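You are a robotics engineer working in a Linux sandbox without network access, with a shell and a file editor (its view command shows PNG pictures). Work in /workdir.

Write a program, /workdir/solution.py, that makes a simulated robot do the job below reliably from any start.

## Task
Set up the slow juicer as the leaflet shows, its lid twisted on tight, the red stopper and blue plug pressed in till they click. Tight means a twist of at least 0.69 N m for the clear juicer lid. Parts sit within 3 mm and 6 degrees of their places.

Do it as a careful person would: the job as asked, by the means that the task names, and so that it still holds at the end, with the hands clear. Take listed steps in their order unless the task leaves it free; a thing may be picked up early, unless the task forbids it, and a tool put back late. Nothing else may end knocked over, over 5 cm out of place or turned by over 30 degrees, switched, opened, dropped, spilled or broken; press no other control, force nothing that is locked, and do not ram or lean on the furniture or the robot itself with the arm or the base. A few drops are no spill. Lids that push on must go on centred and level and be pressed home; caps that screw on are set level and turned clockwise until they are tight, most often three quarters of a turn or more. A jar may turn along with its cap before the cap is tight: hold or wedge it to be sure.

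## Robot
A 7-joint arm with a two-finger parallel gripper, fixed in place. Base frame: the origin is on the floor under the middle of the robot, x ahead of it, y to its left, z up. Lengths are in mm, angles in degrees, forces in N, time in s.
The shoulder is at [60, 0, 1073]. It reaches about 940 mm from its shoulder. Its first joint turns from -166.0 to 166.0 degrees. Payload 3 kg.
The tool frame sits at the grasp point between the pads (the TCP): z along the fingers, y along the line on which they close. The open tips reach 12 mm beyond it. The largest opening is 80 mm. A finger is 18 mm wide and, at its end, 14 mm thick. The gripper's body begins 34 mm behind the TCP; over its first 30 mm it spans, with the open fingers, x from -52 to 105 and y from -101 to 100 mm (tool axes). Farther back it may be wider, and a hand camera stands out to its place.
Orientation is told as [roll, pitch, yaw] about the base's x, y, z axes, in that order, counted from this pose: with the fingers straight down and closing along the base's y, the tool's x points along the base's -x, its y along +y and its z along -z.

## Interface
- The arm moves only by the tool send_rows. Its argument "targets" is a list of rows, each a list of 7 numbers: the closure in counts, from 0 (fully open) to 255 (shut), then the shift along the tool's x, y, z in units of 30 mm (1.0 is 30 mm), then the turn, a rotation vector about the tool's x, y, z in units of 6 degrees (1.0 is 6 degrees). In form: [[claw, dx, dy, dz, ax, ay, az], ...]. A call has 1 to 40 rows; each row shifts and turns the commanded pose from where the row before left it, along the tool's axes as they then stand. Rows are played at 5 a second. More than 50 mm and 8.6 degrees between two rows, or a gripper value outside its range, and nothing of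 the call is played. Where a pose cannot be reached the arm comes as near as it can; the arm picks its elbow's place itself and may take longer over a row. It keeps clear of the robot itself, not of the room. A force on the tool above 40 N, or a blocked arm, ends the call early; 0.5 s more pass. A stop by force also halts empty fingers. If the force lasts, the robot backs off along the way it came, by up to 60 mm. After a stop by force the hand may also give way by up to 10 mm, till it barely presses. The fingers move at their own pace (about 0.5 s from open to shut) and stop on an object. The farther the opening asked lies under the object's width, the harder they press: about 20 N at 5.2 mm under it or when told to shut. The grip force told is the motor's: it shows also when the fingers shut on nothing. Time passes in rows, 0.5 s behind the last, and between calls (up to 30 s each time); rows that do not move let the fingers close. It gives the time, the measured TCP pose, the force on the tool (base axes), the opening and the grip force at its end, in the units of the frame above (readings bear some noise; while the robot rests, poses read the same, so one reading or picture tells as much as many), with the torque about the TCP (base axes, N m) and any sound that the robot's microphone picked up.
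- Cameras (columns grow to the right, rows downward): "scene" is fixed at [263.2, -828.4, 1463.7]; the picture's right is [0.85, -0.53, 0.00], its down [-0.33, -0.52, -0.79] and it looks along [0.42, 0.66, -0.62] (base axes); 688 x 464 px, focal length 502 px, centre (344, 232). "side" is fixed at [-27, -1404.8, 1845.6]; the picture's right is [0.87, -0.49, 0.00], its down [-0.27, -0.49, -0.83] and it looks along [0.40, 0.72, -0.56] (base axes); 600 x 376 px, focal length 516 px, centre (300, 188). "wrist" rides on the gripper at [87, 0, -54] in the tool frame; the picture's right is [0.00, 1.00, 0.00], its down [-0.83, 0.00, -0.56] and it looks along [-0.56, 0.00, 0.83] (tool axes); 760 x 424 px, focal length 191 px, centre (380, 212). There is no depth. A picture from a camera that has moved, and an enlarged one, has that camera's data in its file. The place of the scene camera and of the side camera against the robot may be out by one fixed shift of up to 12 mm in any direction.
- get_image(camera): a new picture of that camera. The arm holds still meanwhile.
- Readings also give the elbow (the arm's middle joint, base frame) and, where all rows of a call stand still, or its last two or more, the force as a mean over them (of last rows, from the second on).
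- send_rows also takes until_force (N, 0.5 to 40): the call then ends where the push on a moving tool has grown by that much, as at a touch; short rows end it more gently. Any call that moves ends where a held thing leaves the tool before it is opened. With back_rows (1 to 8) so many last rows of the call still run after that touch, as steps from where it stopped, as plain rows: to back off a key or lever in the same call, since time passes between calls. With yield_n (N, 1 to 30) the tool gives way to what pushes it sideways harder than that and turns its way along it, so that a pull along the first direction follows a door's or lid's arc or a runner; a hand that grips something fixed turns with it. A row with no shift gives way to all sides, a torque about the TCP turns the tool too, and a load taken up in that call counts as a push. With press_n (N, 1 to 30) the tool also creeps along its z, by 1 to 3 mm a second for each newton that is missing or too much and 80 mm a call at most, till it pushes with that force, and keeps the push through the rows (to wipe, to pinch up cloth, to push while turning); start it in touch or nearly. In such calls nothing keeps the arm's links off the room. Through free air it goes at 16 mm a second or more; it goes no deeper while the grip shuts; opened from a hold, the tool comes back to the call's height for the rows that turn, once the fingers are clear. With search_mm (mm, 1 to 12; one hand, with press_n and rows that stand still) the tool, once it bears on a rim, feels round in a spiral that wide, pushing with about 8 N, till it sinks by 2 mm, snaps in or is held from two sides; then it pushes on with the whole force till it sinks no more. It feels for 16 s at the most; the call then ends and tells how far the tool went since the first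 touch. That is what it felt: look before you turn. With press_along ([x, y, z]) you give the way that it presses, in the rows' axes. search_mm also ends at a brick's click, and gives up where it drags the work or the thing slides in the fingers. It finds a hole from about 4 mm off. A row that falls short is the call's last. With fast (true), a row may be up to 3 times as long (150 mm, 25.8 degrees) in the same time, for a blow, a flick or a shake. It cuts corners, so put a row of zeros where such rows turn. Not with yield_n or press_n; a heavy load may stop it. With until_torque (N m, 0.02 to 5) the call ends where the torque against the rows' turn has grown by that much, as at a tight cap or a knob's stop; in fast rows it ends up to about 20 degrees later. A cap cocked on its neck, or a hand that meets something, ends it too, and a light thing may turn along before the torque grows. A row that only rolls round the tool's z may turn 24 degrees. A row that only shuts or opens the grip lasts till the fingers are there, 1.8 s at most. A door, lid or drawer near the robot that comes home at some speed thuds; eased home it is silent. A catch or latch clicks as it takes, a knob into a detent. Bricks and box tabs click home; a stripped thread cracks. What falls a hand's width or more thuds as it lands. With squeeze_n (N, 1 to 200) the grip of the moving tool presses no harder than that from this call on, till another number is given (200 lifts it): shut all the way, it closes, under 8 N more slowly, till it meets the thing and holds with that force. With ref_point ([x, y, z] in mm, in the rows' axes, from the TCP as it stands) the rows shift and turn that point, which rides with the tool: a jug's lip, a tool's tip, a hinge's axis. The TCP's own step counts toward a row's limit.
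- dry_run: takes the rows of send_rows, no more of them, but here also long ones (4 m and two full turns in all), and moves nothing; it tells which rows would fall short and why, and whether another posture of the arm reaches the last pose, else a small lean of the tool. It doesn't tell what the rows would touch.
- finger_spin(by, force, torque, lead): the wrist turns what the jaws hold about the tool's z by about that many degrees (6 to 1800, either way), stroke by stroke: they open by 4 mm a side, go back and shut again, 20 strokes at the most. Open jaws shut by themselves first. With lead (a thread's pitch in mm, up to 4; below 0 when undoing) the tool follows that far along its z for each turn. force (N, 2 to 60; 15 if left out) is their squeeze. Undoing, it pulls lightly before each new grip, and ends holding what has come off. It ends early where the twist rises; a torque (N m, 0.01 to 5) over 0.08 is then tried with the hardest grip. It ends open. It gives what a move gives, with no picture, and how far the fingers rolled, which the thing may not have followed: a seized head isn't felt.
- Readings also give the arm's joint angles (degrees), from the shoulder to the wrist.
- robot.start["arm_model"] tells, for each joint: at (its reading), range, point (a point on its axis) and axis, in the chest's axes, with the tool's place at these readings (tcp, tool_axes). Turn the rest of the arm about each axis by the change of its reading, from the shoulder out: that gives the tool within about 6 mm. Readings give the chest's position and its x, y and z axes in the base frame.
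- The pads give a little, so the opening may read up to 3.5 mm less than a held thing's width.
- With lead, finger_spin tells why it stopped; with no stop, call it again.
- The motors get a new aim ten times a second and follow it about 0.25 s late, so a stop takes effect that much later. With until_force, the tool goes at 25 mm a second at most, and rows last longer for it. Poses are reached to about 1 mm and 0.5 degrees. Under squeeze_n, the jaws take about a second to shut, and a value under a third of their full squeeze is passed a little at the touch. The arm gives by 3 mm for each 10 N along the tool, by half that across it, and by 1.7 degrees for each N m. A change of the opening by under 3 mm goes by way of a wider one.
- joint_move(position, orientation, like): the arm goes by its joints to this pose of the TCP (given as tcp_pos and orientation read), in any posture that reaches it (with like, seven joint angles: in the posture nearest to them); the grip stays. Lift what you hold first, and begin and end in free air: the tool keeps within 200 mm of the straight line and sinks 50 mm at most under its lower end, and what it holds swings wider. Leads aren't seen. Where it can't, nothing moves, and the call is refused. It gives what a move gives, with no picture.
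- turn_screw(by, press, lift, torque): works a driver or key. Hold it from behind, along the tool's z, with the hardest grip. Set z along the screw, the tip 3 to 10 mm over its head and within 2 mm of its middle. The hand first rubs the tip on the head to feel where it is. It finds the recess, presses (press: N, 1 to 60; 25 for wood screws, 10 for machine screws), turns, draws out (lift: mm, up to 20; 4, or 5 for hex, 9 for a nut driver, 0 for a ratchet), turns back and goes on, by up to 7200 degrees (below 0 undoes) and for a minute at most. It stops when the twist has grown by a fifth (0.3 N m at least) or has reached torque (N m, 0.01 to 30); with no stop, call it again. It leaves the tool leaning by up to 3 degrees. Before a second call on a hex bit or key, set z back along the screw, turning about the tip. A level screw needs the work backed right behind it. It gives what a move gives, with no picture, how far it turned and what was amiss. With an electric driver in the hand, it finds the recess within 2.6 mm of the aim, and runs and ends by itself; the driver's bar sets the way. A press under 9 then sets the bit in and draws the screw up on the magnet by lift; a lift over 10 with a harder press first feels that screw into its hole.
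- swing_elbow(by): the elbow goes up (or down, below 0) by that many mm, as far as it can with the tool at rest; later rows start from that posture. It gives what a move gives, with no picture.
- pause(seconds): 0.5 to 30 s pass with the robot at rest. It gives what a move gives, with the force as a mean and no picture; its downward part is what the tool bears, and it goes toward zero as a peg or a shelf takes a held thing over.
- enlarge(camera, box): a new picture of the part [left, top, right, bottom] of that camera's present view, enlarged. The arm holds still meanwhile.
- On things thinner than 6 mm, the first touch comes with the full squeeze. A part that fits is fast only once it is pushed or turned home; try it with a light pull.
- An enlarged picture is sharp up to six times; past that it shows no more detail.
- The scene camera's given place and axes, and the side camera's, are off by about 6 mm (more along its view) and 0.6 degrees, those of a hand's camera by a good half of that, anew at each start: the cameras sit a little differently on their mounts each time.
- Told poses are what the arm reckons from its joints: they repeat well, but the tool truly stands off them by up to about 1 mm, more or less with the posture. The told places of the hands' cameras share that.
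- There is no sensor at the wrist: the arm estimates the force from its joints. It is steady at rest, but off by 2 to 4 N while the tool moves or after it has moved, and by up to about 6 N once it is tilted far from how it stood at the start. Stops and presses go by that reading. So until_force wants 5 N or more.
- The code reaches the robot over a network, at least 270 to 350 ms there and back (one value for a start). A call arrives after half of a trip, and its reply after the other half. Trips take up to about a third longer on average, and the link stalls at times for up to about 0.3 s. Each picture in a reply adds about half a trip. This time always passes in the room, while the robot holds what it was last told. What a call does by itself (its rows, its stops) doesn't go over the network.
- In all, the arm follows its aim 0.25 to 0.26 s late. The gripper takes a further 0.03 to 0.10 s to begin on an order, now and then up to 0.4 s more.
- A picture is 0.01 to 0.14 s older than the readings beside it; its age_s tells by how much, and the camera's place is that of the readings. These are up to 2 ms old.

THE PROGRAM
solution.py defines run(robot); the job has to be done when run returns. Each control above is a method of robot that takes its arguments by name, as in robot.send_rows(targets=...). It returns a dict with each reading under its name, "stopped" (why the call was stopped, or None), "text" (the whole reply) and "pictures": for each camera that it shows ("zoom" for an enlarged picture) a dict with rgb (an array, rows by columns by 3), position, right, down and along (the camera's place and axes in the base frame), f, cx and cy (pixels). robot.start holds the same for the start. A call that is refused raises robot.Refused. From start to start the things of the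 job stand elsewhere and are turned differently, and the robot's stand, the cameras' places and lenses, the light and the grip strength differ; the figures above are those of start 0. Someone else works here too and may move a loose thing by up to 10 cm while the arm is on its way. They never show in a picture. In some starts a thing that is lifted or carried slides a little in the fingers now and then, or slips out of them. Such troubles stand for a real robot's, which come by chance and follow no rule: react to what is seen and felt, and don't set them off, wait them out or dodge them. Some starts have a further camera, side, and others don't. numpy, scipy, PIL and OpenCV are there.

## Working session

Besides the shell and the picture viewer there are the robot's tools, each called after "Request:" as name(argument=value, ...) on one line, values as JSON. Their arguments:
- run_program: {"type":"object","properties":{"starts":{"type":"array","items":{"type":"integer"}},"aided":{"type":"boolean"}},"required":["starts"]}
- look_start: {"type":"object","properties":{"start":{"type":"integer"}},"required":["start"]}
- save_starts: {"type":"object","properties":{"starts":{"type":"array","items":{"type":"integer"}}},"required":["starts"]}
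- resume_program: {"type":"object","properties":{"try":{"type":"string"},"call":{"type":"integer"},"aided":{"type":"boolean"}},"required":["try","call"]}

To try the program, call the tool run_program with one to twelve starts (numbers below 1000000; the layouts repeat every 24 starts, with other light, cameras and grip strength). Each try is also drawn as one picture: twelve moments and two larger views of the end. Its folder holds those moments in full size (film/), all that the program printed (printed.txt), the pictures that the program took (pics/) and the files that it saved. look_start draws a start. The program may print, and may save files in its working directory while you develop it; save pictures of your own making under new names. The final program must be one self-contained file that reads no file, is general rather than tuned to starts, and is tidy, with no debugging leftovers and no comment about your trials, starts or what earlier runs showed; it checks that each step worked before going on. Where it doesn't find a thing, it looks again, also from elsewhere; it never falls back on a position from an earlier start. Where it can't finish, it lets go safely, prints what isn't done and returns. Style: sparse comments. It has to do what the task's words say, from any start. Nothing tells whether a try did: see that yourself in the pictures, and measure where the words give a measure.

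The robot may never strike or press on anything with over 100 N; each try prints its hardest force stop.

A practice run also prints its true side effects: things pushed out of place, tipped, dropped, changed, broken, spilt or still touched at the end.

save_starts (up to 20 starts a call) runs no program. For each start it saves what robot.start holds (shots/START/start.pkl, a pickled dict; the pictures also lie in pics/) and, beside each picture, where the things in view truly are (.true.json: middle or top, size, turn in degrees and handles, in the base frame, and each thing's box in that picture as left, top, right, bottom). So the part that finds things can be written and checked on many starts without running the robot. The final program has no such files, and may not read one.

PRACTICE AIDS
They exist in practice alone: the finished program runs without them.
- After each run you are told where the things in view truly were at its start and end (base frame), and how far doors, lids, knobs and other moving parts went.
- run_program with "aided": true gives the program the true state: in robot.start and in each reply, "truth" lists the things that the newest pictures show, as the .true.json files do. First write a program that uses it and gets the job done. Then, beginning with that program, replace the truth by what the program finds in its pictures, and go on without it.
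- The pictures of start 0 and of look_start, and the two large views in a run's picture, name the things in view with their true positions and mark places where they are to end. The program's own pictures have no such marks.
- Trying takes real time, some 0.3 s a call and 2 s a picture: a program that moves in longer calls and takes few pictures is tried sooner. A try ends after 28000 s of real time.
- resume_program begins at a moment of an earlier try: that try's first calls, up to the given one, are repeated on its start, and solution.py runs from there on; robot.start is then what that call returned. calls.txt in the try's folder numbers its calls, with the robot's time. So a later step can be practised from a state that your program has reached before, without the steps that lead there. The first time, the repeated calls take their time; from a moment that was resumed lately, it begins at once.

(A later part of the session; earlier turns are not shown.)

```bash
cd /workdir/dev && cat g_plan.py
```

```text
# ---------------------------------------------------------------- grips and clearance

class Part:
    """How a part is held and where it goes.

    It is gripped at a radius where it is width wide; each grip is a height on the part and how far that point lies
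    ahead of the TCP. It may slide by play mm before it leaves the fingers. It sits at seat in the frame of its host
    and first meets that entry mm higher. Its fits score about usual. A tight part is let go proud mm over its seat
    and then pressed home.
    """

    def __init__(self, radius, width, grips, host, seat, entry, usual, proud=0, clicks=False, play=15):
        self.radius, self.width, self.grips, self.usual, self.play = radius, width, grips, usual, play
        self.host, self.seat, self.entry, self.proud, self.clicks = host, shift(*seat), entry, proud, clicks


PARTS = {
    "juice beaker": Part(0, 57, ((47, 2), (47, 7)), "base", (-101, 0, 8), 4, 0.45),
    "pulp beaker": Part(0, 57, ((47, 2), (47, 7)), "base", (101, 0, 8), 4, 0.6),
    "sieve": Part(0, 59, ((24, 5), (24, 7.5), (24, 10)), "juice beaker", (0, 0, 40), 18, 0.65),
    "drum": Part(53, 4, ((44, 2), (50, 6.5)), "base", (0, 0, 80), 36, 0.47),
    "stopper": Part(0, 18, ((18, 5), (18, 7), (18, 9.5), (21, 7), (12, 8)), "drum", (-88, 0, 34), 8, 0.6, 4, True),
    "plug": Part(0, 24, ((18, 5), (18, 7), (18, 9.5), (21, 7), (12, 8)), "drum", (86, 0, 34), 8, 0.6, 4, True),
    "seal": Part(0, 34, ((10, 4), (10, 6), (10, 8), (10, 10)), "base", (0, 0, 86), 50, 0.6, 12),
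    "wiper": Part(47.2, 5.3, ((59, 4.5), (59, 7.5)), "drum", (0, 0, 6), 50, 0.6),
    "strainer": Part(41.8, 3.8, ((71, 6.5), (71, 9)), "drum", (0, 0, 6), 64, 0.58),
    "auger": Part(0, 24, ((77, 2), (77, 7)), "base", (0, 0, 98), 64, 0.48),
    "lid": Part(0, 48, ((82, 2), (82, 7)), "drum", (0, 0, 48.3), 48, 0.4),
    "hopper": Part(43.9, 4, ((37, 6.5), (37, 9), (39, 9)), "lid", (0, 0, 82), 14, 0.52),
    "pusher": Part(0, 26, ((68, 2), (68, 7)), "hopper", (0, 0, -20), 62, 0.55),
    "brush": Part(0, 12, ((66, 2), (66, 6), (66, 9), (61, 11.2), (59, 13.2)), "base", (68, -54, 8), 26, 0.45, play=42),
}
SPINS = np.array([turn(EZ, a) for a in range(0, 360, 10)])
LEANS = (0, 10, 20, 32, 45, 60, 80, 100, 125, 150, 180)
ODD_LEANS = (5, 15, 26, 38, 52, 66, 72, 85, 90, 95, 104, 108, 112, 116, 120, 133, 141, 160, 170)


def hand_boxes(opening, shut=80):
    """Corners of the hand's boxes on its +y side: the finger on its way to shut, then body, camera and wrist."""
    y, inner = opening / 2, min(opening, shut) / 2
    return np.array([[(-9, inner, -7), (9, y + 14, 12)], [(-10, inner, -21), (10, y + 20, -7)],
                     [(-11, inner, -34), (11, y + 26, -21)], [(-24, 0, -60), (24, 101, -34)],
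                     [(-32, 0, -145), (32, 103, -60)], [(73, 0, -85), (110, 17, -36)], [(0, 0, -100), (90, 14, -56)],
                     [(-54, 0, -100), (0, 19, -41)], [(-48, 0, -290), (48, 48, -130)]], float)


def hand_shape(opening):
    return Shape(*(Block(None, low * [1, side, 1], high * [1, side, 1])
                   for low, high in hand_boxes(opening)[:4] for side in (-1, 1)), step=30)


def box_corners(box, poses):
    corners = np.array([(x, side * y, z) for x in box[:, 0] for y in box[:, 1] for z in box[:, 2] for side in (-1, 1)])
    return corners @ poses[:, :3, :3].transpose(0, 2, 1) + poses[:, None, :3, 3]


def near(points, spots, reach):
    low, high = spots.reshape(-1, 3).min(0) - reach, spots.reshape(-1, 3).max(0) + reach
    return points[((points > low) & (points < high)).all(1)]


def box_gaps(boxes, poses, points, reach=26):
    """For each pose and box, the distance to the nearest point, up to reach; the boxes are mirrored in y."""
    gaps, back = np.full((len(poses), len(boxes)), float(reach)), inv(poses).astype(np.float32)
    for k, box in enumerate(boxes.astype(np.float32)):
        close = near(points, box_corners(box, poses), reach).astype(np.float32)
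        if len(close):
            local = back[:, :3, :3] @ close.T + back[:, :3, 3:]
            local[:, 1] = np.abs(local[:, 1])
            local -= np.clip(local, box[0, :, None], box[1, :, None])
            gaps[:, k] = np.minimum(np.sqrt(np.einsum("nip,nip->np", local, local).min(1)), reach)
    return gaps


class Room:
    """The free space round the things on the bench, the named part left out."""

    def __init__(self, bench, name=None):
        self.bench = bench
        things = bench.things([name]) + [(LEAFLET, bench.leaflet)]
        points = np.vstack([apply(pose, shape.cloud) for shape, pose in things])
        cells = np.round(points / 3.5).astype(int) @ [1, 10 ** 3, 10 ** 6]
        self.points = points[np.unique(cells, return_index=True)[1]]

    def headroom(self, points):
        """Distance of points from the board, the table, and the leaflet with its stand."""
        x, y, z = np.moveaxis(self.bench.local(points), -1, 0)
        board = np.max([np.abs(x) - 420, np.abs(y + 60) - 170, z], axis=0)
        u, v, w = np.moveaxis(apply(inv(self.bench.leaflet), points), -1, 0)
        leaflet = np.max([np.abs(u) - 210, 0.5 * w - 0.866 * v, w - 260], axis=0) - 6
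        return np.min([board, z + BOARD - TABLE, leaflet], axis=0)

    def gaps(self, tools, opening, shut=80):
        """Clearance of each of the hand's boxes, and of the arm behind it, for each tool pose."""
        boxes = hand_boxes(opening, shut)
        corners = np.stack([box_corners(box, tools) for box in boxes], 1)
        hand = np.minimum(box_gaps(boxes, tools, self.points), self.headroom(corners).min(2))
        wrist, elbow = posture(tools)[4:]
        links = wrist[:, None] + np.array([0, 0.2, 0.4, 0.6])[:, None] * (elbow - wrist)[:, None]
        arm, points = self.headroom(links).min(1), near(self.points, links, 110)[::4]
        if len(points):
            arm = np.minimum(arm, norm(links[:, :, None] - points).min((1, 2)))
        return np.c_[hand, arm - 70]

    def spins(self, shape, goal, final):
        """The spins in which a part may stand at a goal: those of its symmetry, or all that leave it free."""
        if final or not shape.marks:
            return range(0, len(SPINS), shape.period // 10 or 1)
        close = near(self.points, goal[:3, 3], shape.size + 50)
        return [k for k, spin in enumerate(SPINS) if (shape.distance(apply(inv(goal @ spin), close)) > 12).all()]

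    def cost(self, tools, width, opening, offsets):
        """The cost of working at each tool pose, passing through the offsets (base axes) from it."""
        path = np.repeat(tools[:, None], offsets.shape[1], 1)
        path[..., :3, 3] += offsets
        effort = strain(path).max(1)
        lean = np.degrees(np.arccos(np.clip(-tools[:, 2, 2], -1, 1)))
        cost = np.where((effort < 1) & (lean < 84), 3 * effort ** 2 + 6 * effort ** 6 + (lean / 45) ** 2, np.inf)
        alive = np.flatnonzero(cost < np.inf)
        if len(alive):
            gaps = self.gaps(path[alive].reshape(-1, 4, 4), opening, width)
            gaps = gaps.reshape(len(alive), offsets.shape[1], -1).min(1)
            crowding = 2 * np.exp(-gaps / [2, 3, 3, 6, 8, 8, 8, 6, 10, 15]).sum(1) + 6 * np.exp(-gaps[:, 3:] / 2).sum(1)
            cost[alive] += np.where((gaps > [0.6, 1, 1, 1, 1, 1.5, 1.5, 1, 3, 5]).all(1), crowding, np.inf)
        return cost


def ways_in(tools):
    """Offsets that the hand passes when it comes along its fingers and leaves upward."""
    return np.stack([-back * tools[:, :3, 2] + up * EZ for back, up in ((0, 0), (22, 0), (45, 0), (0, 35), (45, 60))], 1)


class Hold:
    """A tool pose in a part's frame, the part's width between the fingers, and how poor a grip that is."""

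    def __init__(self, pose, width, cost=0.0):
        self.pose, self.width, self.cost = pose, width, cost


@functools.cache
def holds(name):
    """The ways to hold a part, best first; leans between the usual ones are a last resort."""
    part, shape, found = PARTS[name], SHAPES[name], []
    for flip in (0, 180) if part.radius else (0,):
        for lean in sorted({wrap(side * a) for a in (*LEANS, *ODD_LEANS) for side in (1, -1)}, key=abs):
            for height, depth in part.grips:
                pose = shift(0, part.radius, height) @ DOWN @ turn(EZ, flip) @ turn(EY, lean) @ shift(z=-depth)
                gaps = box_gaps(hand_boxes(part.width + 8), pose[None], shape.cloud)[0]
                end_on = name == "brush" and angle(apply(pose, MOUNT[:3, 3]) - height * EZ, EZ) < 30
                if gaps[0] > 0.4 and gaps[1:3].min() > 1 and gaps[3:].min() > 4:
                    cost = min(abs(lean) / 25, 3) + 0.3 * (depth - part.grips[0][1]) + 4 * end_on
                    found.append(Hold(pose, part.width, cost + 10 * (abs(lean) in ODD_LEANS)))
    for side, depth in ((90, 5), (-90, 5), (90, 8), (-90, 8)) if part.clicks else ():
        found.append(Hold(shift(*shape.middle) @ turn(EX, side) @ shift(z=-depth), shape.height, 4 + 0.3 * depth))
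    return sorted(found, key=lambda hold: hold.cost)


class Move:
    """A part, a hold on it, the opening to come with, and the pose in which it is to be let go."""

    def __init__(self, cost=np.inf, name=None, hold=None, opening=80, goal=None, final=False):
        self.cost, self.name, self.hold, self.opening, self.goal, self.final = cost, name, hold, opening, goal, final

    def plus(self, cost):
        return Move(self.cost + cost, self.name, self.hold, self.opening, self.goal, self.final)


def cheapest(*moves):
    return min(moves, key=lambda move: move.cost)


def seat_of(bench, name):
    part = PARTS[name]
    return (bench.base if part.host == "base" else bench.parts[part.host]) @ part.seat


def drop_costs(room, name, hold, goal, final):
    """The cost of letting a part go at the goal, for each spin of the hold about the part's axis."""
    part = PARTS[name]
    drops = moved(goal, (max(part.proud - 4, 0) if final else 3 * (goal[2, 2] < 0.5)) * EZ) @ SPINS @ hold.pose
    if final and part.clicks and apply(hold.pose, [(-9, 0, 12), (9, 0, 12)])[:, 2].min() < 8:
        return np.full(len(SPINS), np.inf)
    rise = np.tile([0, 0, part.entry + part.play if final else 15], (len(drops), 1, 1))
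    return room.cost(drops, hold.width, hold.width + 8, np.concatenate([ways_in(drops), rise], 1))


def plan_move(bench, name, goals=None):
    """The best single move of a part to its seat, or else to one of the goals."""
    room, final, best = Room(bench, name), goals is None, Move()
    shape = SHAPES[name]
    goals = [(goal, room.spins(shape, goal, final)) for goal in ([seat_of(bench, name)] if final else goals)]
    for hold in holds(name):
        if hold.cost > best.cost:
            break
        picks, openings = bench.parts[name] @ SPINS @ hold.pose, (min(hold.width + 18, 80), hold.width + 8)
        taking = hold.cost + np.array([room.cost(picks, hold.width, opening, ways_in(picks)) + 1.5 * k
                                       for k, opening in enumerate(openings)])
        if shape.marks:
            taking[:, box_gaps(hand_boxes(openings[0]), SPINS @ hold.pose, shape.marks.cloud).min(1) < 0.4] = np.inf
        taking += 4 * sum(np.einsum("nij,ij->n", picks[:, :3, :3], failed[:3, :3]) > 2.85
                          for failed in bench.failed.get(name, ())) ** 2
        for goal, spins in goals:
            if taking.min() >= best.cost:
                break
            leaving = drop_costs(room, name, hold, goal, final)
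            for k in spins:
                total = taking + np.roll(leaving, -k)
                wide, spin = np.unravel_index(total.argmin(), total.shape)
                best = cheapest(best, Move(total[wide, spin], name, Hold(SPINS[spin] @ hold.pose, hold.width),
                                           openings[wide], goal @ SPINS[k], final))
    return best


def plan_drop(bench, name, hold, goals=None):
    """The best way to let go of a part that is in the hand: at its seat, or else at one of the goals."""
    room, final, best = Room(bench, name), goals is None, Move()
    for goal in [seat_of(bench, name)] if final else goals:
        costs = drop_costs(room, name, hold, goal, final)
        for k in room.spins(SHAPES[name], goal, final):
            best = cheapest(best, Move(costs[k], name, hold, 80, goal @ SPINS[k], final))
    return best


def open_spots(bench, name):
    """Two roomy, level places where a part can be stood; the brush, which cannot stand, lies there."""
    radius = SHAPES[name].size if name == "brush" else SHAPES[name].core.radius
    spots = apply(bench.base, [(x, y, 0) for x in range(-500, 501, 20) for y in range(-220, 201, 20)])
    rim = spots[:, None] + ring(radius + 12, 12)
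    level, reach = bench.ground(rim), norm((spots - SHOULDER)[:, :2])
    room = Room(bench, name)
    space = np.array([norm(room.points[::3, :2] - spot[:2]).min() for spot in spots]) - radius
    worth = np.minimum(space, 110) - 0.03 * norm(spots - bench.parts[name][:3, 3])
    worth -= 0.4 * np.maximum(np.abs(reach - 570) - 110, 0)
    worth -= 1000 * ((np.ptp(level, axis=1) > 0) | (room.headroom(spots + 40 * EZ) < 30)) + 500 * (space < 20)
    first = worth.argmax()
    second = np.where(norm(spots - spots[first]) > 120, worth, -np.inf).argmax()
    chosen = (first, second) if worth[second] > -300 else (first,)
    poses = [frame(bench.base[:3, :3], (*spots[k, :2], level[k, 0])) for k in chosen]
    return laid_down(name, poses, (-100, -130, -70)) if name == "brush" else poses


def laid_down(name, spots, ways=(-80, 0, 80), raised=0):
    """Poses of a part on its side at the spots, its top turned from outward and its foot raised by so many degrees."""
    shape, poses = SHAPES[name], []
    for spot in spots:
        for way in ways:
            pose = turn(EZ, heading(spot[:3, 3] - SHOULDER) + way) @ turn(EY, shape.lying + raised)
            pose = pose @ shift(*-shape.middle)
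            poses.append(moved(pose, spot[:3, 3] - apply(pose, shape.hull)[:, 2].min() * EZ))
    return poses


def plan_laying(bench, name, spots, due):
    """The best move that lays a part on its side; one that is due is laid so that it can be seated from there."""
    on_head = bench.parts[name][2, 2] < -0.7
    goals = laid_down(name, spots, raised=25 * on_head)
    best = Move()
    if due:
        after = [plan_move(bench.changed({name: flat}), name).cost for flat in laid_down(name, spots)]
        best = plan_move(bench, name, [goal for goal, cost in zip(goals, after) if cost <= min(after) + 5])
    if not best.name:
        best = plan_move(bench, name, goals).plus(10 * due)
    if not best.name and on_head:
        best = plan_move(bench, name, laid_down(name, spots, (0,), 90)).plus(20)
    return best


def plan_aside(bench, name, movable, depth=2):
    """The first move toward standing a part in the open, if need be after turning it or clearing its neighbours."""
    spots, upright = open_spots(bench, name), bench.parts[name][2, 2]
    best = plan_move(bench, name, spots).plus(12 * (name == "brush")) if upright > -0.7 else Move()
    if best.cost > 22 and upright < 0.5 and name != "brush":
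        best = cheapest(best, plan_laying(bench, name, spots, depth == 2 and name == movable[0]).plus(12))
    for other in movable if depth and best.cost > 8 else ():
        apart = norm((bench.parts[other] - bench.parts[name])[:2, 3]) - SHAPES[other].core.radius
        if other != name and apart < 115 and SHAPES[other].height > 35:
            rest = [n for n in movable if n != other]
            after = plan_aside(bench.changed({other: None}), name, rest, depth - 1).cost + 3
            move = plan_aside(bench, other, [n for n in rest if n != name], 0) if after < best.cost else Move()
            if move.name and norm((move.goal - bench.parts[other])[:2, 3]) > 50:
                best = cheapest(best, move.plus(after))
    return best


def plan_next(bench, name, loose):
    """The next move toward seating a part."""
    movable = [n for n in loose if n in bench.parts]
    if name in ("juice beaker", "pulp beaker", "drum"):
        future = bench.changed({name: seat_of(bench, name)})
        for later in movable:
            if later not in (name, "brush") and norm((bench.parts[later] - future.parts[name])[:2, 3]) < 170:
                then = plan_aside(future, later, [n for n in movable if n != name]).cost
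                if then > 8:
                    now = plan_aside(bench, later, movable)
                    if now.cost + 3 < then or 20 < now.cost < np.inf:
                        return now
    best = plan_move(bench, name)
    if best.cost < 7:
        return best
    ideal = plan_move(bench.changed({name: open_spots(bench, name)[0]}), name).cost
    if best.cost > ideal + 5:
        best = cheapest(best, plan_aside(bench, name, movable).plus(ideal + 4))
    return best


def within_reach(tool, least_bend=-15):
    """The pose, drawn toward or away from the shoulder until the arm holds it with ease."""
    for _ in range(40):
        stretch, _, bend, _, _, _ = posture(tool)
        if 280 < stretch < 706 and bend > least_bend:
            break
        tool = moved(tool, (-8 if stretch >= 706 else 8) * unit((tool[:3, 3] - SHOULDER) * [1, 1, 0]))
    return tool


def clearances(tools, room, opening, load):
    """The least gap round the hand and its load, a shape and its pose in the hand, for each tool pose."""
    gaps = [room.gaps(tools, opening).min(1)]
    if load:
        hull, carried = load[0].hull, tools @ load[1]
        gaps.append(box_gaps(np.array([[hull.min(0) * [1, 0, 1], hull.max(0)]]), carried, room.points)[:, 0])
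        gaps.append([room.headroom(apply(pose, hull)).min() for pose in carried])
    return np.min(gaps, axis=0)


def kept_low(start, crossing, room, opening, load):
    """The crossing, sunk toward the start's height for as long as the way is free, so that a load cannot fall far."""
    rise = crossing[0, 2, 3] - start[2, 3]
    track = [moved(start, rise * EZ), *between(moved(start, rise * EZ), crossing[0]), *crossing[1:]]
    poses, count = [crossing[0]] * (len(track) - len(crossing)) + list(crossing), len(track)
    for drop in np.linspace(0, rise, int(rise / 25) + 2)[1:]:
        lower = [within_reach(moved(pose, -drop * EZ), min(20, posture(pose)[2] - 2)) for pose in track[:count]]
        count = np.append(clearances(np.array(lower), room, opening, load) > 25, False).argmin()
        if count < 3:
            break
        poses[:count - 2] = lower[:count - 2]
    return poses


def plan_route(start, goal, room, opening, load=None):
    """Poses that rise, cross above everything and sink to the goal."""
    best, level = None, max(start[2, 3], goal[2, 3])
    for height in level + np.arange(0, 300, 25):
        a, b = (within_reach(moved(p, (height - p[2, 3]) * EZ)) if height > p[2, 3] else p for p in (start, goal))
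        crossing, least_bend = np.array([a, *between(a, b)]), min(22, posture(a)[2], posture(b)[2]) - 2
        crossing[1:-1] = np.reshape([within_reach(p, least_bend) for p in crossing[1:-1]], (-1, 4, 4))
        gap = clearances(crossing, room, opening, load).min()
        if best is None or gap > best[0] + 3:
            best = gap, crossing
        if gap > 25:
            break
    path = [start]
    for pose in [*(kept_low(start, best[1], room, opening, load) if load else best[1]), goal]:
        if norm(pose[:3, 3] - path[-1][:3, 3]) > 0.01 or turn_between(pose, path[-1]) > 0.01:
            path += between(path[-1], pose, 45.0, 8.4)
    return path[1:]
```

```bash
cd /workdir/dev && sed -n 1,290p h_job.py
```

```text
# ---------------------------------------------------------------- the job

FINDING_ORDER = ["brush", "hopper", "sieve", "strainer", "auger", "seal", "plug", "stopper", "wiper", "lid", "drum",
                 "pulp beaker", "pusher", "juice beaker"]
LID_TRAVEL = 2.3
# torque to stop at (N m), degrees a row, rows; quick strokes get more twist out of a weak grip
LID_STROKES = ((0.88, 5, 23), (0.82, 5, 9), (0.76, 5, 9)) + ((0.72, 10, 6),) * 5
PROBES = ((0, 0), (2.5, 0), (-2.5, 0), (0, 2.5), (0, -2.5), (5, 0), (-5, 0))


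class Trouble(Exception):
    """A step did not go as planned and may be tried again."""


class Stuck(Exception):
    """The job cannot go on."""


def facing(point, distance, yaw, lean=(0, 0), off=15):
    """A tool pose whose camera sees a point from a distance, off degrees from the way of the fingers."""
    tool = aimed((0, 0, 0), yaw, lean)
    ray = np.array([-np.sin(np.radians(off)), 0, np.cos(np.radians(off))])
    return moved(tool, point - tool[:3, :3] @ (distance * ray + MOUNT[:3, 3]))


def around(shape, pose, margin):
    cloud = apply(pose, shape.hull)
    return (cloud[:, None] + margin * np.vstack([np.eye(3), -np.eye(3)])).reshape(-1, 3)


def mismatch(shape, a, b):
    """How many mm and degrees two poses of a shape differ by; a round shape's spin does not count."""
    spin = abs(wrap(heading((inv(a) @ b)[:3, 0]), shape.period)) if shape.period else 0
    return norm(apply(a, shape.middle) - apply(b, shape.middle)), max(angle(a[:3, 2], b[:3, 2]), spin)


class Eyes:
    """Moves the hand about the bench and keeps track of what is where."""

    def __init__(self, robot):
        self.robot, self.arm, self.bench = robot, Arm(robot), None
        self.loose, self.held, self.in_hand, self.touched = list(PARTS), None, None, False
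        self.last_seen, self.clues, self.unfound, self.handled = {}, [], [], None

    def look(self, points=None):
        view = self.arm.look(points)
        view.hand = [(hand_shape(self.arm.width), self.arm.tool)]
        dbg_meta(self, view)  #D
        return view

    def look_wide(self):
        view = View(self.robot.get_image(camera="wrist")["pictures"]["wrist"], self.arm.tool, self.arm.mount)
        view.screens = view.hand = [(hand_shape(self.arm.width), self.arm.tool)]
        return view

    def travel(self, goal):
        load = self.held and (SHAPES[self.held], self.in_hand)
        arrived = self.arm.follow(plan_route(self.arm.tool, goal, Room(self.bench, self.held), self.arm.width, load))
        dbg("  travel err", dbg_pose(self.arm.tool, goal), "strain", float(strain(goal)), "elbow", np.array(self.arm.reply["elbow"]) - posture(self.arm.tool)[5], self.arm.reply["joint angles"])  #D
        if not arrived or norm(self.arm.tool[:3, 3] - goal[:3, 3]) > 8:
            raise Trouble("the arm did not get where it was sent")

    def approach(self, goal, slack=2.5):
        """Goes slowly to a pose among the parts."""
        if self.arm.feel(goal, 5, 9, slack) > slack + 1:
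            raise Trouble("the hand met something on its way")

    def overlook(self, x, y=-100, height=330, yaw=0, points=None):
        """A picture of the bench from above a place in the base's frame."""
        base = self.bench.base
        self.travel(within_reach(aimed(apply(base, (np.clip(x, -430, 430), y, height)), heading(base[:3, 1]) + yaw), 22))
        self.arm.straighten()
        return self.look(points)

    def spot_base(self):
        """A first pose of the base, from the start's pictures or else from a look round."""
        pictures = self.robot.start["pictures"]
        sets = [View(pictures["wrist"])], [View(p) for camera, p in pictures.items() if camera != "wrist"]
        for views in sets:
            yield find_base(views), sets[0] + sets[1]
        for way in (0, 45, -45):
            self.arm.go(aimed(apply(turn(EZ, way), (450, 0, 100)) + SHOULDER, way))
            views = [self.look_wide()]
            yield find_base(views), views

    def learn_bench(self):
        """Finds the base and calibrates the hand camera on it."""
        needed = 0.52
        for fit, wide in self.spot_base():
            dbg("base guess", fit and fit.score)  #D
            if fit is None or fit.score < 0.25:
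                continue
            base = fit.pose
            self.bench = Bench(base, find_leaflet(base, wide).pose)
            outward, views = heading(base[:3, 3] - SHOULDER), []
            for yaw, distance, off in ((-95, 300, 12), (0, 260, 35), (95, 300, 12), (180, 300, 4)):
                self.travel(within_reach(facing(apply(base, 60 * EZ), distance, outward + yaw, off=off), 22))
                views.append(self.look(around(BASE, base, 10)))
            for _ in range(2):
                base, mount = calibrate(base, views)
                dbg("base", base[:3, 3], heading(base[:3, 0]), "mount", mount[:3, 3], Fit(BASE, base, views, 1.5).scores)  #D
                if Fit(BASE, base, views, 1.5).score > needed:
                    self.bench.base, self.arm.mount = base, mount
                    return views
            needed -= 0.05
        raise Stuck("the motor base was not found")

    def survey(self):
        views = []
        for x in (-400, -200, 0, 200, 400):
            views.append(self.overlook(x))
            if x == 200:
                fit = find_leaflet(self.bench.base, [self.look_wide()])
                if fit.score > 0.3:
                    self.bench.leaflet = fit.pose
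                dbg("leaflet", fit.score, dbg_pose(fit.pose, self.bench.base))  #D
        return views

    def locate(self, name, views, centre=None, half=150, needed=0.55, closer=False):
        """Searches the pictures for a loose part, near a centre or everywhere, and notes its place.

        With closer, a weak find is followed up with enlarged pictures from two sides.
        """
        shape, bench, usual = SHAPES[name], self.bench, PARTS[name].usual
        if centre is None:
            spots = apply(bench.base, [(x, y, 0) for x in range(-500, 501, 100) for y in range(-220, 200, 100)])
        else:
            spots = centre + bench.tile(half - 50, 100)
        known = bench.parts.get(name, bench.base @ BRUSH_STAND if name == "brush" else None)
        kept = None if known is None else Fit(shape, known, bench.screen(views, name), 3, RESTING)
        fits = [kept]
        if kept is None or kept.score < 0.55 * usual:
            fits.append(bench.search(name, views, spots, 50))
            if name == self.handled:
                fits.append(self.fit_near(name, seat_of(bench, name), views))
            if max((f.score for f in fits if f), default=0) < 0.8 * usual:
                fits.append(bench.search(name, views, spots, 50, thorough=True))
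        best = max((f for f in fits if f), default=None,
                   key=lambda f: f.score * (1.25 if f is kept else 1 if f.pose[2, 2] > 0.7 else 0.8))
        dbg("locate", name, [f and round(f.score, 2) for f in fits], best and dbg_pose(best.pose, bench.base))  #D
        if best and best.score > needed * usual:
            bench.parts[name] = best.pose
            return True
        if best and best.score > 0.3 * usual and closer:
            spot = apply(best.pose, shape.middle)
            x, y, _ = bench.local(spot)
            views = [self.overlook(x + dx, np.clip(y, -180, 0), 280, points=around(shape, best.pose, 60))
                     for dx in (-70, 70)]
            return self.locate(name, views, spot, 50, needed)
        return False

    def find_all(self, views):
        for name in FINDING_ORDER:
            if name not in self.bench.parts:
                self.locate(name, views)
        for v in views[-5:]: dbg_view("survey", v, self.bench.things())  #D

    def lose(self, name, spot, clues=()):
        self.bench.parts.pop(name, None)
        self.last_seen[name], self.clues = spot, list(clues)

    def find(self, name):
        """Looks for a part whose place is not known: near where it was, then everywhere, then from elsewhere."""
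        spot, views = self.last_seen.pop(name, None), self.clues
        self.clues = []
        if spot is not None:
            x = np.clip(self.bench.local(spot)[0], -370, 370)
            views += [self.overlook(x - 90), self.overlook(x + 90)]
            if self.locate(name, views, spot, needed=0.75, closer=True):
                return True
        views += self.survey()
        if self.locate(name, views, needed=0.7, closer=True):
            return True
        views += [self.overlook(x, -60, 300, 80 * np.sign(x)) for x in (400, 150, -150, -400)]
        return self.locate(name, views, closer=True)

    def review(self, name):
        """Looks over a part's surroundings and notes what has been moved since it was last seen."""
        bench = self.bench
        x = bench.local(bench.parts[name][:3, 3])[0]
        views, doubtful = [self.overlook(x)], []
        for other in self.loose:
            if other != "brush" and other in bench.parts and abs(bench.local(bench.parts[other][:3, 3])[0] - x) < 280:
                fit = Fit(SHAPES[other], bench.parts[other], bench.screen(views, other), 3, RESTING)
                dbg("    check", other, fit.score / PARTS[other].usual, fit.seen[0])  #D
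                if fit.seen[0] > 0.6 and fit.score < 0.55 * PARTS[other].usual:
                    doubtful.append(other)
        if doubtful:
            views.append(self.overlook(x - 150 * np.sign(x)))
            for other in doubtful:
                self.locate(other, views, bench.parts[other][:3, 3], needed=0.7)
            dbg_view("review", views[0], bench.things())  #D

    def confirm(self, name, views, reach):
        """Refines a loose part's pose, if the newest picture bears it out; a stopper may stand on its head."""
        shape, pose = SHAPES[name], self.bench.parts[name]
        standing = name == "brush" and pose[2, 2] > 0.95
        offsets, starts, views = grid(10, 2), [pose], self.bench.screen(views, name)
        for stance in (pose, pose @ shift(z=shape.height) @ turn(EX, 180))[:1 + PARTS[name].clicks]:
            starts.append(moved(stance, offsets[rough_scores(shape, stance, offsets, views[-1:], 1.5).argmax()]))
        fits = [self.bench.settle(shape, Fit(shape, start, views, reach, RESTING if standing else None), views)
                for start in starts]
        fit = max(fits, key=lambda f: f.score * (1.13 if f is fits[0] else 1))
        dbg("  confirm", name, fit.scores / PARTS[name].usual, fit.seen, dbg_pose(fit.pose, pose)); dbg_view(name, views[-1], [(shape, fit.pose)])  #D
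        if fit.seen[-1] > 0.25 and fit.scores[-1] < 0.62 * PARTS[name].usual:
            self.lose(name, pose[:3, 3], views[-1:])
            self.bench.missed.setdefault(name, []).append(pose)
            raise Trouble(f"the {name} is not where it was")
        self.bench.parts[name] = fit.pose
        if max(mismatch(shape, fit.pose, pose)) > 8:
            raise Trouble(f"the {name} has shifted")

    def see_in_hand(self, view):
        """Notes how the held part lies in the fingers, which it may have slid in."""
        shape, tool = SHAPES[self.held], self.arm.tool
        pose, views = tool @ self.in_hand, self.bench.screen([view], self.held)
        lever = tool[:3, 3] - apply(pose, shape.middle)
        kept = Fit(shape, pose, views, 3, springs([2, 0.5, 2], [2, 4, 2], tool[:3, :3], lever))
        offsets, options = grid(18, 2)[:, [0, 2, 1]] @ tool[:3, :3].T, []
        for tilt in range(-36, 37, 4):
            option = tool @ turn(EY, tilt) @ self.in_hand
            scores = rough_scores(shape, option, offsets, views, 1.5)
            options.append((scores.max(), moved(option, offsets[scores.argmax()])))
        fits = [Fit(shape, option, views, 3, springs([5, 0.7, 5], [3, 8, 3], tool[:3, :3], lever))
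                for _, option in sorted(options, key=lambda o: -o[0])[:3]]
        slid = max(fits, key=lambda f: f.score)
        best = slid if slid.score > 1.15 * kept.score + 0.03 else kept
        dbg("  in hand", kept.score, slid.score, best.seen, "tool", inv(tool)[:3, :3] @ (best.pose - pose)[:3, 3], dbg_pose(best.pose, pose), "SLID" * (best is slid))  #D
        self.in_hand = inv(tool) @ best.pose

    def see_brush_tip(self, view):
        """Notes how the brush has slid along itself or, once a touch has told that, swung in the fingers."""
        tool = self.arm.tool
        front = 3.6 * unit(apply(inv(tool @ self.in_hand), view.eye) * [1, 1, 0])
        heights = np.arange(-7.75, 8, 0.5)

        def worth(in_hand):
            rows, columns, _ = view.cells(apply(tool @ in_hand, front + heights[:, None] * EZ))
            return view.colour("orange")[rows, columns] @ np.sign(heights) / len(heights)
        steps = sorted(np.arange(-25 if self.touched else -42, 25, 0.25), key=abs)
        best = max((turn(EY, s) @ self.in_hand if self.touched else self.in_hand @ shift(z=s) for s in steps), key=worth)
        dbg("  tip", self.touched, worth(best), dbg_pose(best, self.in_hand))  #D
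        if worth(best) > 0.3:
            self.in_hand = best

    def brush_beside_socket(self):
        """True if a look from the side shows the brush's handle in front of its socket."""
        seat = seat_of(self.bench, "brush")
        view = self.look(around(SHAPES["brush"], seat, 10))
        rows, columns, _ = view.cells(apply(seat, np.arange(6, 18)[:, None] * EZ))
        dbg("  beside", view.colour("orange")[rows, columns].mean())  #D
        return view.colour("orange")[rows, columns].mean() > 0.5 and angle(view.eye - seat[:3, 3], EZ) > 28

    def see_host(self, name, view):
        """The small shift of a part's host against its noted pose, as seen from close by."""
        host, bench = PARTS[name].host, self.bench
        shape, pose = (BASE, bench.base) if host == "base" else (SHAPES[host], bench.parts[host])
        bench.screen([view], host, name, also=[(SHAPES[name], self.arm.tool @ self.in_hand)])
        reach, play = (5, 3) if PARTS[name].clicks else (2, 0.3)
        fit = Fit(shape, pose, [view], reach, springs([0.6, 0.6, 0.1], [0.1, 0.1, play]))
        dbg("  host", fit.score, fit.seen, dbg_pose(fit.pose, pose)); dbg_view(name + " hover", view, [(shape, fit.pose), (SHAPES[name], self.arm.tool @ self.in_hand)])  #D
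        return fit.pose @ inv(pose)

    def fit_near(self, name, seat, views):
        """The best fit of a part that may also be perched over its seat."""
        shape, options = SHAPES[name], []
        fit = Fit(shape, seat, views, 3, springs(0.7, 5, lever=-shape.middle) if name == "brush" else springs(5, 5))
        offsets = np.vstack([grid(8, 4) + z * EZ for z in range(0, PARTS[name].entry + 6, 3)])
        for lean in [np.eye(4)] + [turn(axis, tilt) for axis in ring(1, 8) for tilt in (8, 18)]:
            scores = rough_scores(shape, seat @ lean, offsets, views, 2.0)
            options.append((scores.max(), moved(seat @ lean, offsets[scores.argmax()])))
        other = max((Fit(shape, pose, views, 4) for _, pose in sorted(options, key=lambda o: -o[0])[:4]),
                    key=lambda f: f.score)
        return other if other.score > (1.6 if name == "brush" else 1.15) * fit.score else fit

    def see_seated(self, name, seat, most_mm=3.2, most_degrees=5.5):
        """True if a part sits in its seat, looking also from elsewhere if in doubt; its pose is noted as seen."""
        shape, bench, usual = SHAPES[name], self.bench, PARTS[name].usual
        views = bench.screen([self.look(around(shape, seat, 14))], name)
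        fit = Fit(shape, seat, views, 3, springs(5, 5))
        mm, degrees = mismatch(shape, fit.pose, seat)
        dbg("  seated", name, fit.score / usual, fit.seen, dbg_pose(fit.pose, seat)); dbg_view(name + " seated", views[0], [(shape, fit.pose)])  #D
        if mm > 0.7 * most_mm or degrees > 0.65 * most_degrees or fit.score < 0.75 * usual or name == "brush":
            views.append(self.overlook(1.6 * bench.local(seat[:3, 3])[0], points=around(shape, seat, 25)))
            fit = self.fit_near(name, seat, bench.screen(views, name))
            mm, degrees = mismatch(shape, fit.pose, seat)
            dbg("  seated again", name, fit.scores / usual, dbg_pose(fit.pose, seat)); dbg_view(name + " again", views[1], [(shape, fit.pose)])  #D
        if fit.seen.max() > 0.25 and fit.score < 0.45 * usual:
            self.lose(name, seat[:3, 3], views)
            return False
```

```bash
cd /workdir/dev && sed -n 290,570p h_job.py
```

```text
            return False
        if mm > most_mm or degrees > most_degrees:
            bench.parts[name] = fit.pose
            return False
        spin = heading((inv(seat) @ fit.pose)[:3, 0]) if shape.period else 0
        bench.parts[name] = moved(seat, (fit.pose - seat)[:3, 3] * [1, 1, 0]) @ turn(EZ, spin)
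        return True


class Job(Eyes):
    """Takes the parts one by one and seats them."""
    lid_tight = False

    def check_grip(self, width):
        if self.arm.width < max(width - 6, 1.2):
            name, self.held = self.held, None
            self.lose(name, self.arm.tool[:3, 3])
            raise Trouble(f"the {name} is not in the fingers")

    def take(self, move):
        name, arm, bench, hold = move.name, self.arm, self.bench, move.hold
        shape, back = SHAPES[name], hold.pose @ shift(z=-45)
        near = bench.parts[name] @ back
        arm.set_claw(move.opening)
        self.travel(within_reach(moved(near, max(BOARD + 150 - near[2, 3], 40) * EZ)))
        views = [self.look(around(shape, bench.parts[name], 40))]
        self.confirm(name, views, 4)
        bench.failed[name] = [*bench.failed.get(name, ()), bench.parts[name] @ hold.pose]
        self.approach(bench.parts[name] @ back, 6)
        views.append(self.look(around(shape, bench.parts[name], 10)))
        self.confirm(name, views, 3)
        grasp = bench.parts[name] @ hold.pose
        arm.go(grasp @ shift(z=-35))
        self.approach(grasp)
        dbg("  grasp err", dbg_pose(arm.tool, grasp))  #D
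        self.in_hand = inv(arm.tool) @ bench.parts[name]
        self.in_hand = shift(y=-(self.in_hand @ hold.pose)[1, 3]) @ self.in_hand
        arm.grip(0)
        if abs(arm.width - hold.width + 1) > 4 or arm.width < 1.2:
            arm.grip(move.opening)
            raise Trouble(f"the fingers did not close well on the {name}")
        self.held, self.handled, self.touched = name, name if move.final else None, False
        arm.heard = ""
        bench.failed[name].pop()
        arm.go(moved(arm.tool, (20 + PARTS[name].play) * EZ), 12)
        self.check_grip(hold.width)

    def hover(self, move):
        """Brings the held part over its goal, which is chosen anew if the part has slid."""
        name, arm, bench, shape = move.name, self.arm, self.bench, SHAPES[move.name]
        for _ in range(4):
            above = moved(move.goal, (PARTS[name].entry + PARTS[name].play if move.final else 15) * EZ)
            try:
                self.travel(above @ inv(self.in_hand))
            finally:
                self.check_grip(move.hold.width)
            view = self.look(np.vstack([around(shape, above, 14), around(shape, move.goal, 15)]))
            (self.see_brush_tip if name == "brush" else self.see_in_hand)(view)
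            pose = arm.tool @ self.in_hand
            if norm((pose - above)[:2, 3]) < 5 and mismatch(shape, pose, above)[1] < 4:
                return move, self.see_host(name, view) @ move.goal if move.final else move.goal
            hold = Hold(inv(self.in_hand), move.hold.width)
            again = plan_drop(bench, name, hold, None if move.final else [move.goal])
            move = again if again.name else self.way_to_park(hold)
        raise Trouble(f"the {name} does not stay put in the fingers")

    def way_to_park(self, hold):
        spots = open_spots(self.bench, self.held)
        move = plan_drop(self.bench, self.held, hold, spots)
        if not move.name:
            move = plan_drop(self.bench, self.held, hold, laid_down(self.held, spots))
        if not move.name:
            carried = (self.arm.tool @ self.in_hand)[:3, :3]
            low = (SHAPES[self.held].hull @ carried.T)[:, 2].min()
            move = Move(0, self.held, hold, 80, frame(carried, spots[0][:3, 3] - low * EZ))
        return move

    def insert(self, name, goal, probes):
        """Lowers the held part into its seat, trying to the sides if it bears on something higher up."""
        arm, entry, slack = self.arm, PARTS[name].entry, 12 if name == "brush" else 4.5
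        across = turn(EZ, heading(arm.tool[:3, 1]) - 90)[:3, :2]
        for probe in probes:
            end = moved(goal @ inv(self.in_hand), across @ probe)
            over = moved(end, (entry + 5) * EZ)
            arm.go(moved(arm.tool, max(over[2, 3] - arm.tool[2, 3], 0) * EZ), 10)
            arm.go(over, 10)
            left = arm.feel(moved(end, -slack * EZ), 2, 7, 2 * slack) - slack
            dbg("  down", probe, dbg_pose(arm.tool @ self.in_hand, goal))  #D
            if name == "auger" and slack < left < 20:
                left = self.wiggle_down(end)
            if name == "brush" and (left > entry - 5 or left < slack and self.brush_beside_socket()):
                self.in_hand, self.touched = self.in_hand @ shift(z=(entry if left > slack else -2) - left), True
            elif left < slack or arm.width < 1.2:
                return True
        return False

    def wiggle_down(self, end):
        """Turns the auger to and fro under a light push until its bore takes the shaft; gives the mm still to go."""
        arm = self.arm
        for degrees in (36, -72):
            axis = (arm.tool @ self.in_hand)[:3, 3]
            turns = [twisted(arm.tool, np.r_[0, 0, 0, np.radians(a) * EZ], axis) for a in np.linspace(0, degrees, 19)[1:]]
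            arm.follow(turns, press_n=7, press_along=[float(v) for v in -arm.tool[2, :3]], until_torque=0.25)
            dbg("  wiggle", degrees, arm.tool[2, 3] - end[2, 3])  #D
            if arm.tool[2, 3] < end[2, 3] + 12:
                return arm.feel(moved(arm.tool, (end[2, 3] - 4 - arm.tool[2, 3]) * EZ), 2, 7, 6) - 4
        return arm.tool[2, 3] - end[2, 3]

    def set_in(self, name, goal):
        """Brings a tight part to the mouth of its seat, as a push through the grip would cock it or tip the drum."""
        end = moved(goal @ inv(self.in_hand), PARTS[name].proud * EZ)
        self.arm.go(moved(end, 10 * EZ), 5, until_force=12)
        self.arm.go(end, 1.5, until_force=10)
        dbg("  set in", dbg_pose(self.arm.tool @ self.in_hand, goal))  #D
        return self.arm.tool[2, 3] < end[2, 3] + 5

    def press_seal(self, seat):
        """Presses the seal flat with both fingertips if it hangs on the shaft."""
        arm, seal = self.arm, self.bench.parts.get("seal")
        if seal is None or norm((seal - seat)[:2, 3]) > 7:
            return False
        end = aimed(apply(seat, 24 * EZ), heading(seat[:3, 3] - SHOULDER))
        arm.set_claw(21)
        self.travel(moved(end, 45 * EZ))
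        arm.go(moved(end, 10 * EZ), 5, until_force=9)
        arm.feel(moved(end, -3.5 * EZ), 0.8, 9, 5)
        dbg("  press seal", arm.tool[2, 3] - end[2, 3])  #D
        arm.go(moved(end, 45 * EZ), 10)
        return self.see_seated("seal", seat)

    def press_home(self, name):
        """Presses a stopper in with one fingertip while the other keeps the drum from tipping."""
        arm, bench, seat = self.arm, self.bench, seat_of(self.bench, name)
        top, pairs, home = apply(seat, SHAPES[name].height * EZ), [], False
        for way in (-70, 70):
            rim = apply(bench.parts["drum"] @ turn(EZ, heading(PARTS[name].seat[:3, 3]) + way), (53, 0, 58))
            pairs += [(aimed((top + rim) / 2 + 12 * EZ, heading(rim - top) + flip), norm(rim - top) - 14)
                      for flip in (-90, 90)]
        room = Room(bench, name)
        end, opening = min(pairs, key=lambda p: strain(p[0]) - room.gaps(p[0][None], p[1])[0, 3:].min() / 20)
        arm.set_claw(opening)
        self.travel(moved(end, 25 * EZ))
        for force in (17, 24, 30):
            if "snap" not in arm.heard:
                arm.go(moved(end, 9 * EZ), 8)
                arm.go(moved(end, -force * EZ), 1, until_force=force)
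                home = arm.tool[2, 3] < end[2, 3] + 0.3
                dbg("  click", force, arm.heard, arm.tool[2, 3] - end[2, 3], arm.force)  #D
                arm.go(moved(end, 9 * EZ), 3)
        arm.go(moved(end, 40 * EZ), 15)
        bench.parts[name] = seat
        if not self.see_seated("drum", seat_of(bench, "drum")):
            self.loose.insert(0, "drum")
        return "snap" in arm.heard or home and self.see_seated(name, seat)

    def release(self, width):
        arm, name = self.arm, self.held
        self.bench.parts[name], self.held = arm.tool @ self.in_hand, None
        arm.grip(width + 8)
        arm.go(arm.tool @ shift(z=-45), 12)

    def put(self, move):
        """Carries out the second half of a move; True if the part now sits in its seat."""
        name, arm = move.name, self.arm
        for attempt in range(5):
            move, goal = self.hover(move)
            if not move.final:
                arm.feel(moved(goal @ inv(self.in_hand), -4 * EZ), 2, 6, 9)
                break
            done = self.set_in(name, goal) if PARTS[name].proud else self.insert(name, goal, PROBES[:1 + 2 * attempt])
            self.check_grip(move.hold.width)
            if done:
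                break
            arm.go(moved(arm.tool, (goal[2, 3] + PARTS[name].entry + 15 - (arm.tool @ self.in_hand)[2, 3]) * EZ), 5)
            if attempt == 3:
                move = self.way_to_park(Hold(inv(self.in_hand), move.hold.width))
        self.check_grip(move.hold.width)
        self.release(move.hold.width)
        if move.final and PARTS[name].clicks:
            self.bench.parts["drum"] = goal @ inv(move.goal) @ self.bench.parts["drum"]
        return move.final and self.finish(name, goal if PARTS[name].clicks else move.goal)

    def finish(self, name, seat):
        """Checks a part that has been let go at its seat and makes it fast; True if all is well."""
        if PARTS[name].clicks:
            standing = "snap" in self.arm.heard or self.see_seated(name, moved(seat, PARTS[name].proud * EZ), 6, 12)
            return standing and self.press_home(name)
        if name == "seal":
            return self.see_seated(name, seat, 2, 3.5) or self.press_seal(seat)
        seated = self.see_seated(name, seat, 5 if name == "brush" else 3.2)
        if seated and name == "lid":
            self.tighten_lid()
        return seated

    def tighten_lid(self):
        """Turns the lid clockwise by its chute until the wrist feels the twist asked for."""
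        arm, lid = self.arm, self.bench.parts["lid"]
        grasp = aimed(apply(lid, 78 * EZ), heading(lid[:3, 3] - SHOULDER) + 165)
        arm.set_claw(66)
        self.travel(grasp @ shift(z=-45))
        self.approach(grasp)
        for stroke, (torque, step, rows) in enumerate(LID_STROKES):
            arm.go(grasp @ turn(EZ, 11 * stroke % 30))
            arm.grip(0, squeeze_n=31)
            arm.nudge(-1.5 * EZ)
            before = arm.tool  #D
            arm.play([(0, 0, 0.02 * step, 0, 0, step)] * rows, until_torque=torque)
            self.lid_tight = "torque" in str(arm.reply["stopped"])
            dbg("  twist", stroke, self.lid_tight, wrap(heading(before[:3, 0]) - heading(arm.tool[:3, 0]) - 150) + 150, arm.heard)  #D
            if self.lid_tight and step > 5:
                # The hand turns back at a stop from a quick stroke, so that ends with the pads sliding clockwise.
                arm.play([(0, 0, 0, 0, 0, step)] * 4)
            arm.grip(66, squeeze_n=200)
            if self.lid_tight:
                break
        arm.go(arm.tool @ shift(z=-45), 12)
        self.lid_tight &= self.see_seated("lid", moved(lid, -LID_TRAVEL * EZ), 5)
        self.bench.parts.setdefault("lid", moved(lid, -LID_TRAVEL * EZ))

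    def recover(self):
        """Frees the hand after a step has failed."""
        arm = self.arm
        with contextlib.suppress(Trouble, self.robot.Refused):
            if self.held:
                self.put(self.way_to_park(Hold(inv(self.in_hand), arm.width + 1)))
        if self.held:
            arm.feel(moved(arm.tool, (TABLE - arm.tool[2, 3]) * EZ), 5, 7, 1)
            self.release(arm.width)
        elif arm.tool[2, 3] < BOARD + 280:
            arm.go(arm.tool @ shift(z=-35), 10, until_force=15)

    def work_on(self, name):
        """Makes one move toward seating a part; True once it is seated."""
        if name not in self.bench.parts:
            if not self.find(name):
                raise Stuck(f"the {name} was not found")
            seat = seat_of(self.bench, name)
            if mismatch(SHAPES[name], self.bench.parts[name], seat)[0] < 8:
                return self.finish(name, seat)
        for other in self.loose:
            if other not in [*self.bench.parts, *self.unfound] and not self.find(other):
                self.unfound.append(other)
        self.review(name)
        move = plan_next(self.bench, name, self.loose)
        dbg("MOVE", move.name, move.final, move.cost, move.name and angle(move.hold.pose[:3, 2], -EZ), move.opening, "t", _N[0])  #D
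        if not move.name:
            self.lose(name, self.bench.parts[name][:3, 3])
            raise Trouble(f"the hand cannot get at the {name}")
        self.take(move)
        return self.put(move)

    def set_up(self):
        self.find_all(self.learn_bench() + self.survey())
        tries, reason = dict.fromkeys(PARTS, 0), None
        while self.loose:
            name = self.loose[0]
            tries[name] += 1
            if tries[name] > 12:
                raise Stuck(reason or f"the {name} does not go into its place")
            try:
                reason = None
                if self.work_on(name):
                    self.loose.remove(name)
            except (Trouble, self.robot.Refused) as trouble:
                reason = str(trouble)
                dbg("TROUBLE", trouble, "t", _N[0])  #D
                self.recover()
        self.overlook(0)


def run(robot):
    job = Job(robot)
    try:
        job.set_up()
        print("The juicer is set up." if job.lid_tight else "Not done: the lid did not get tight; all else is set up.")
    except (Stuck, Trouble, robot.Refused) as trouble:
        print(f"Stopped, as {trouble}. Not done: {', '.join(job.loose) or 'moving the hand clear'}.")
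```

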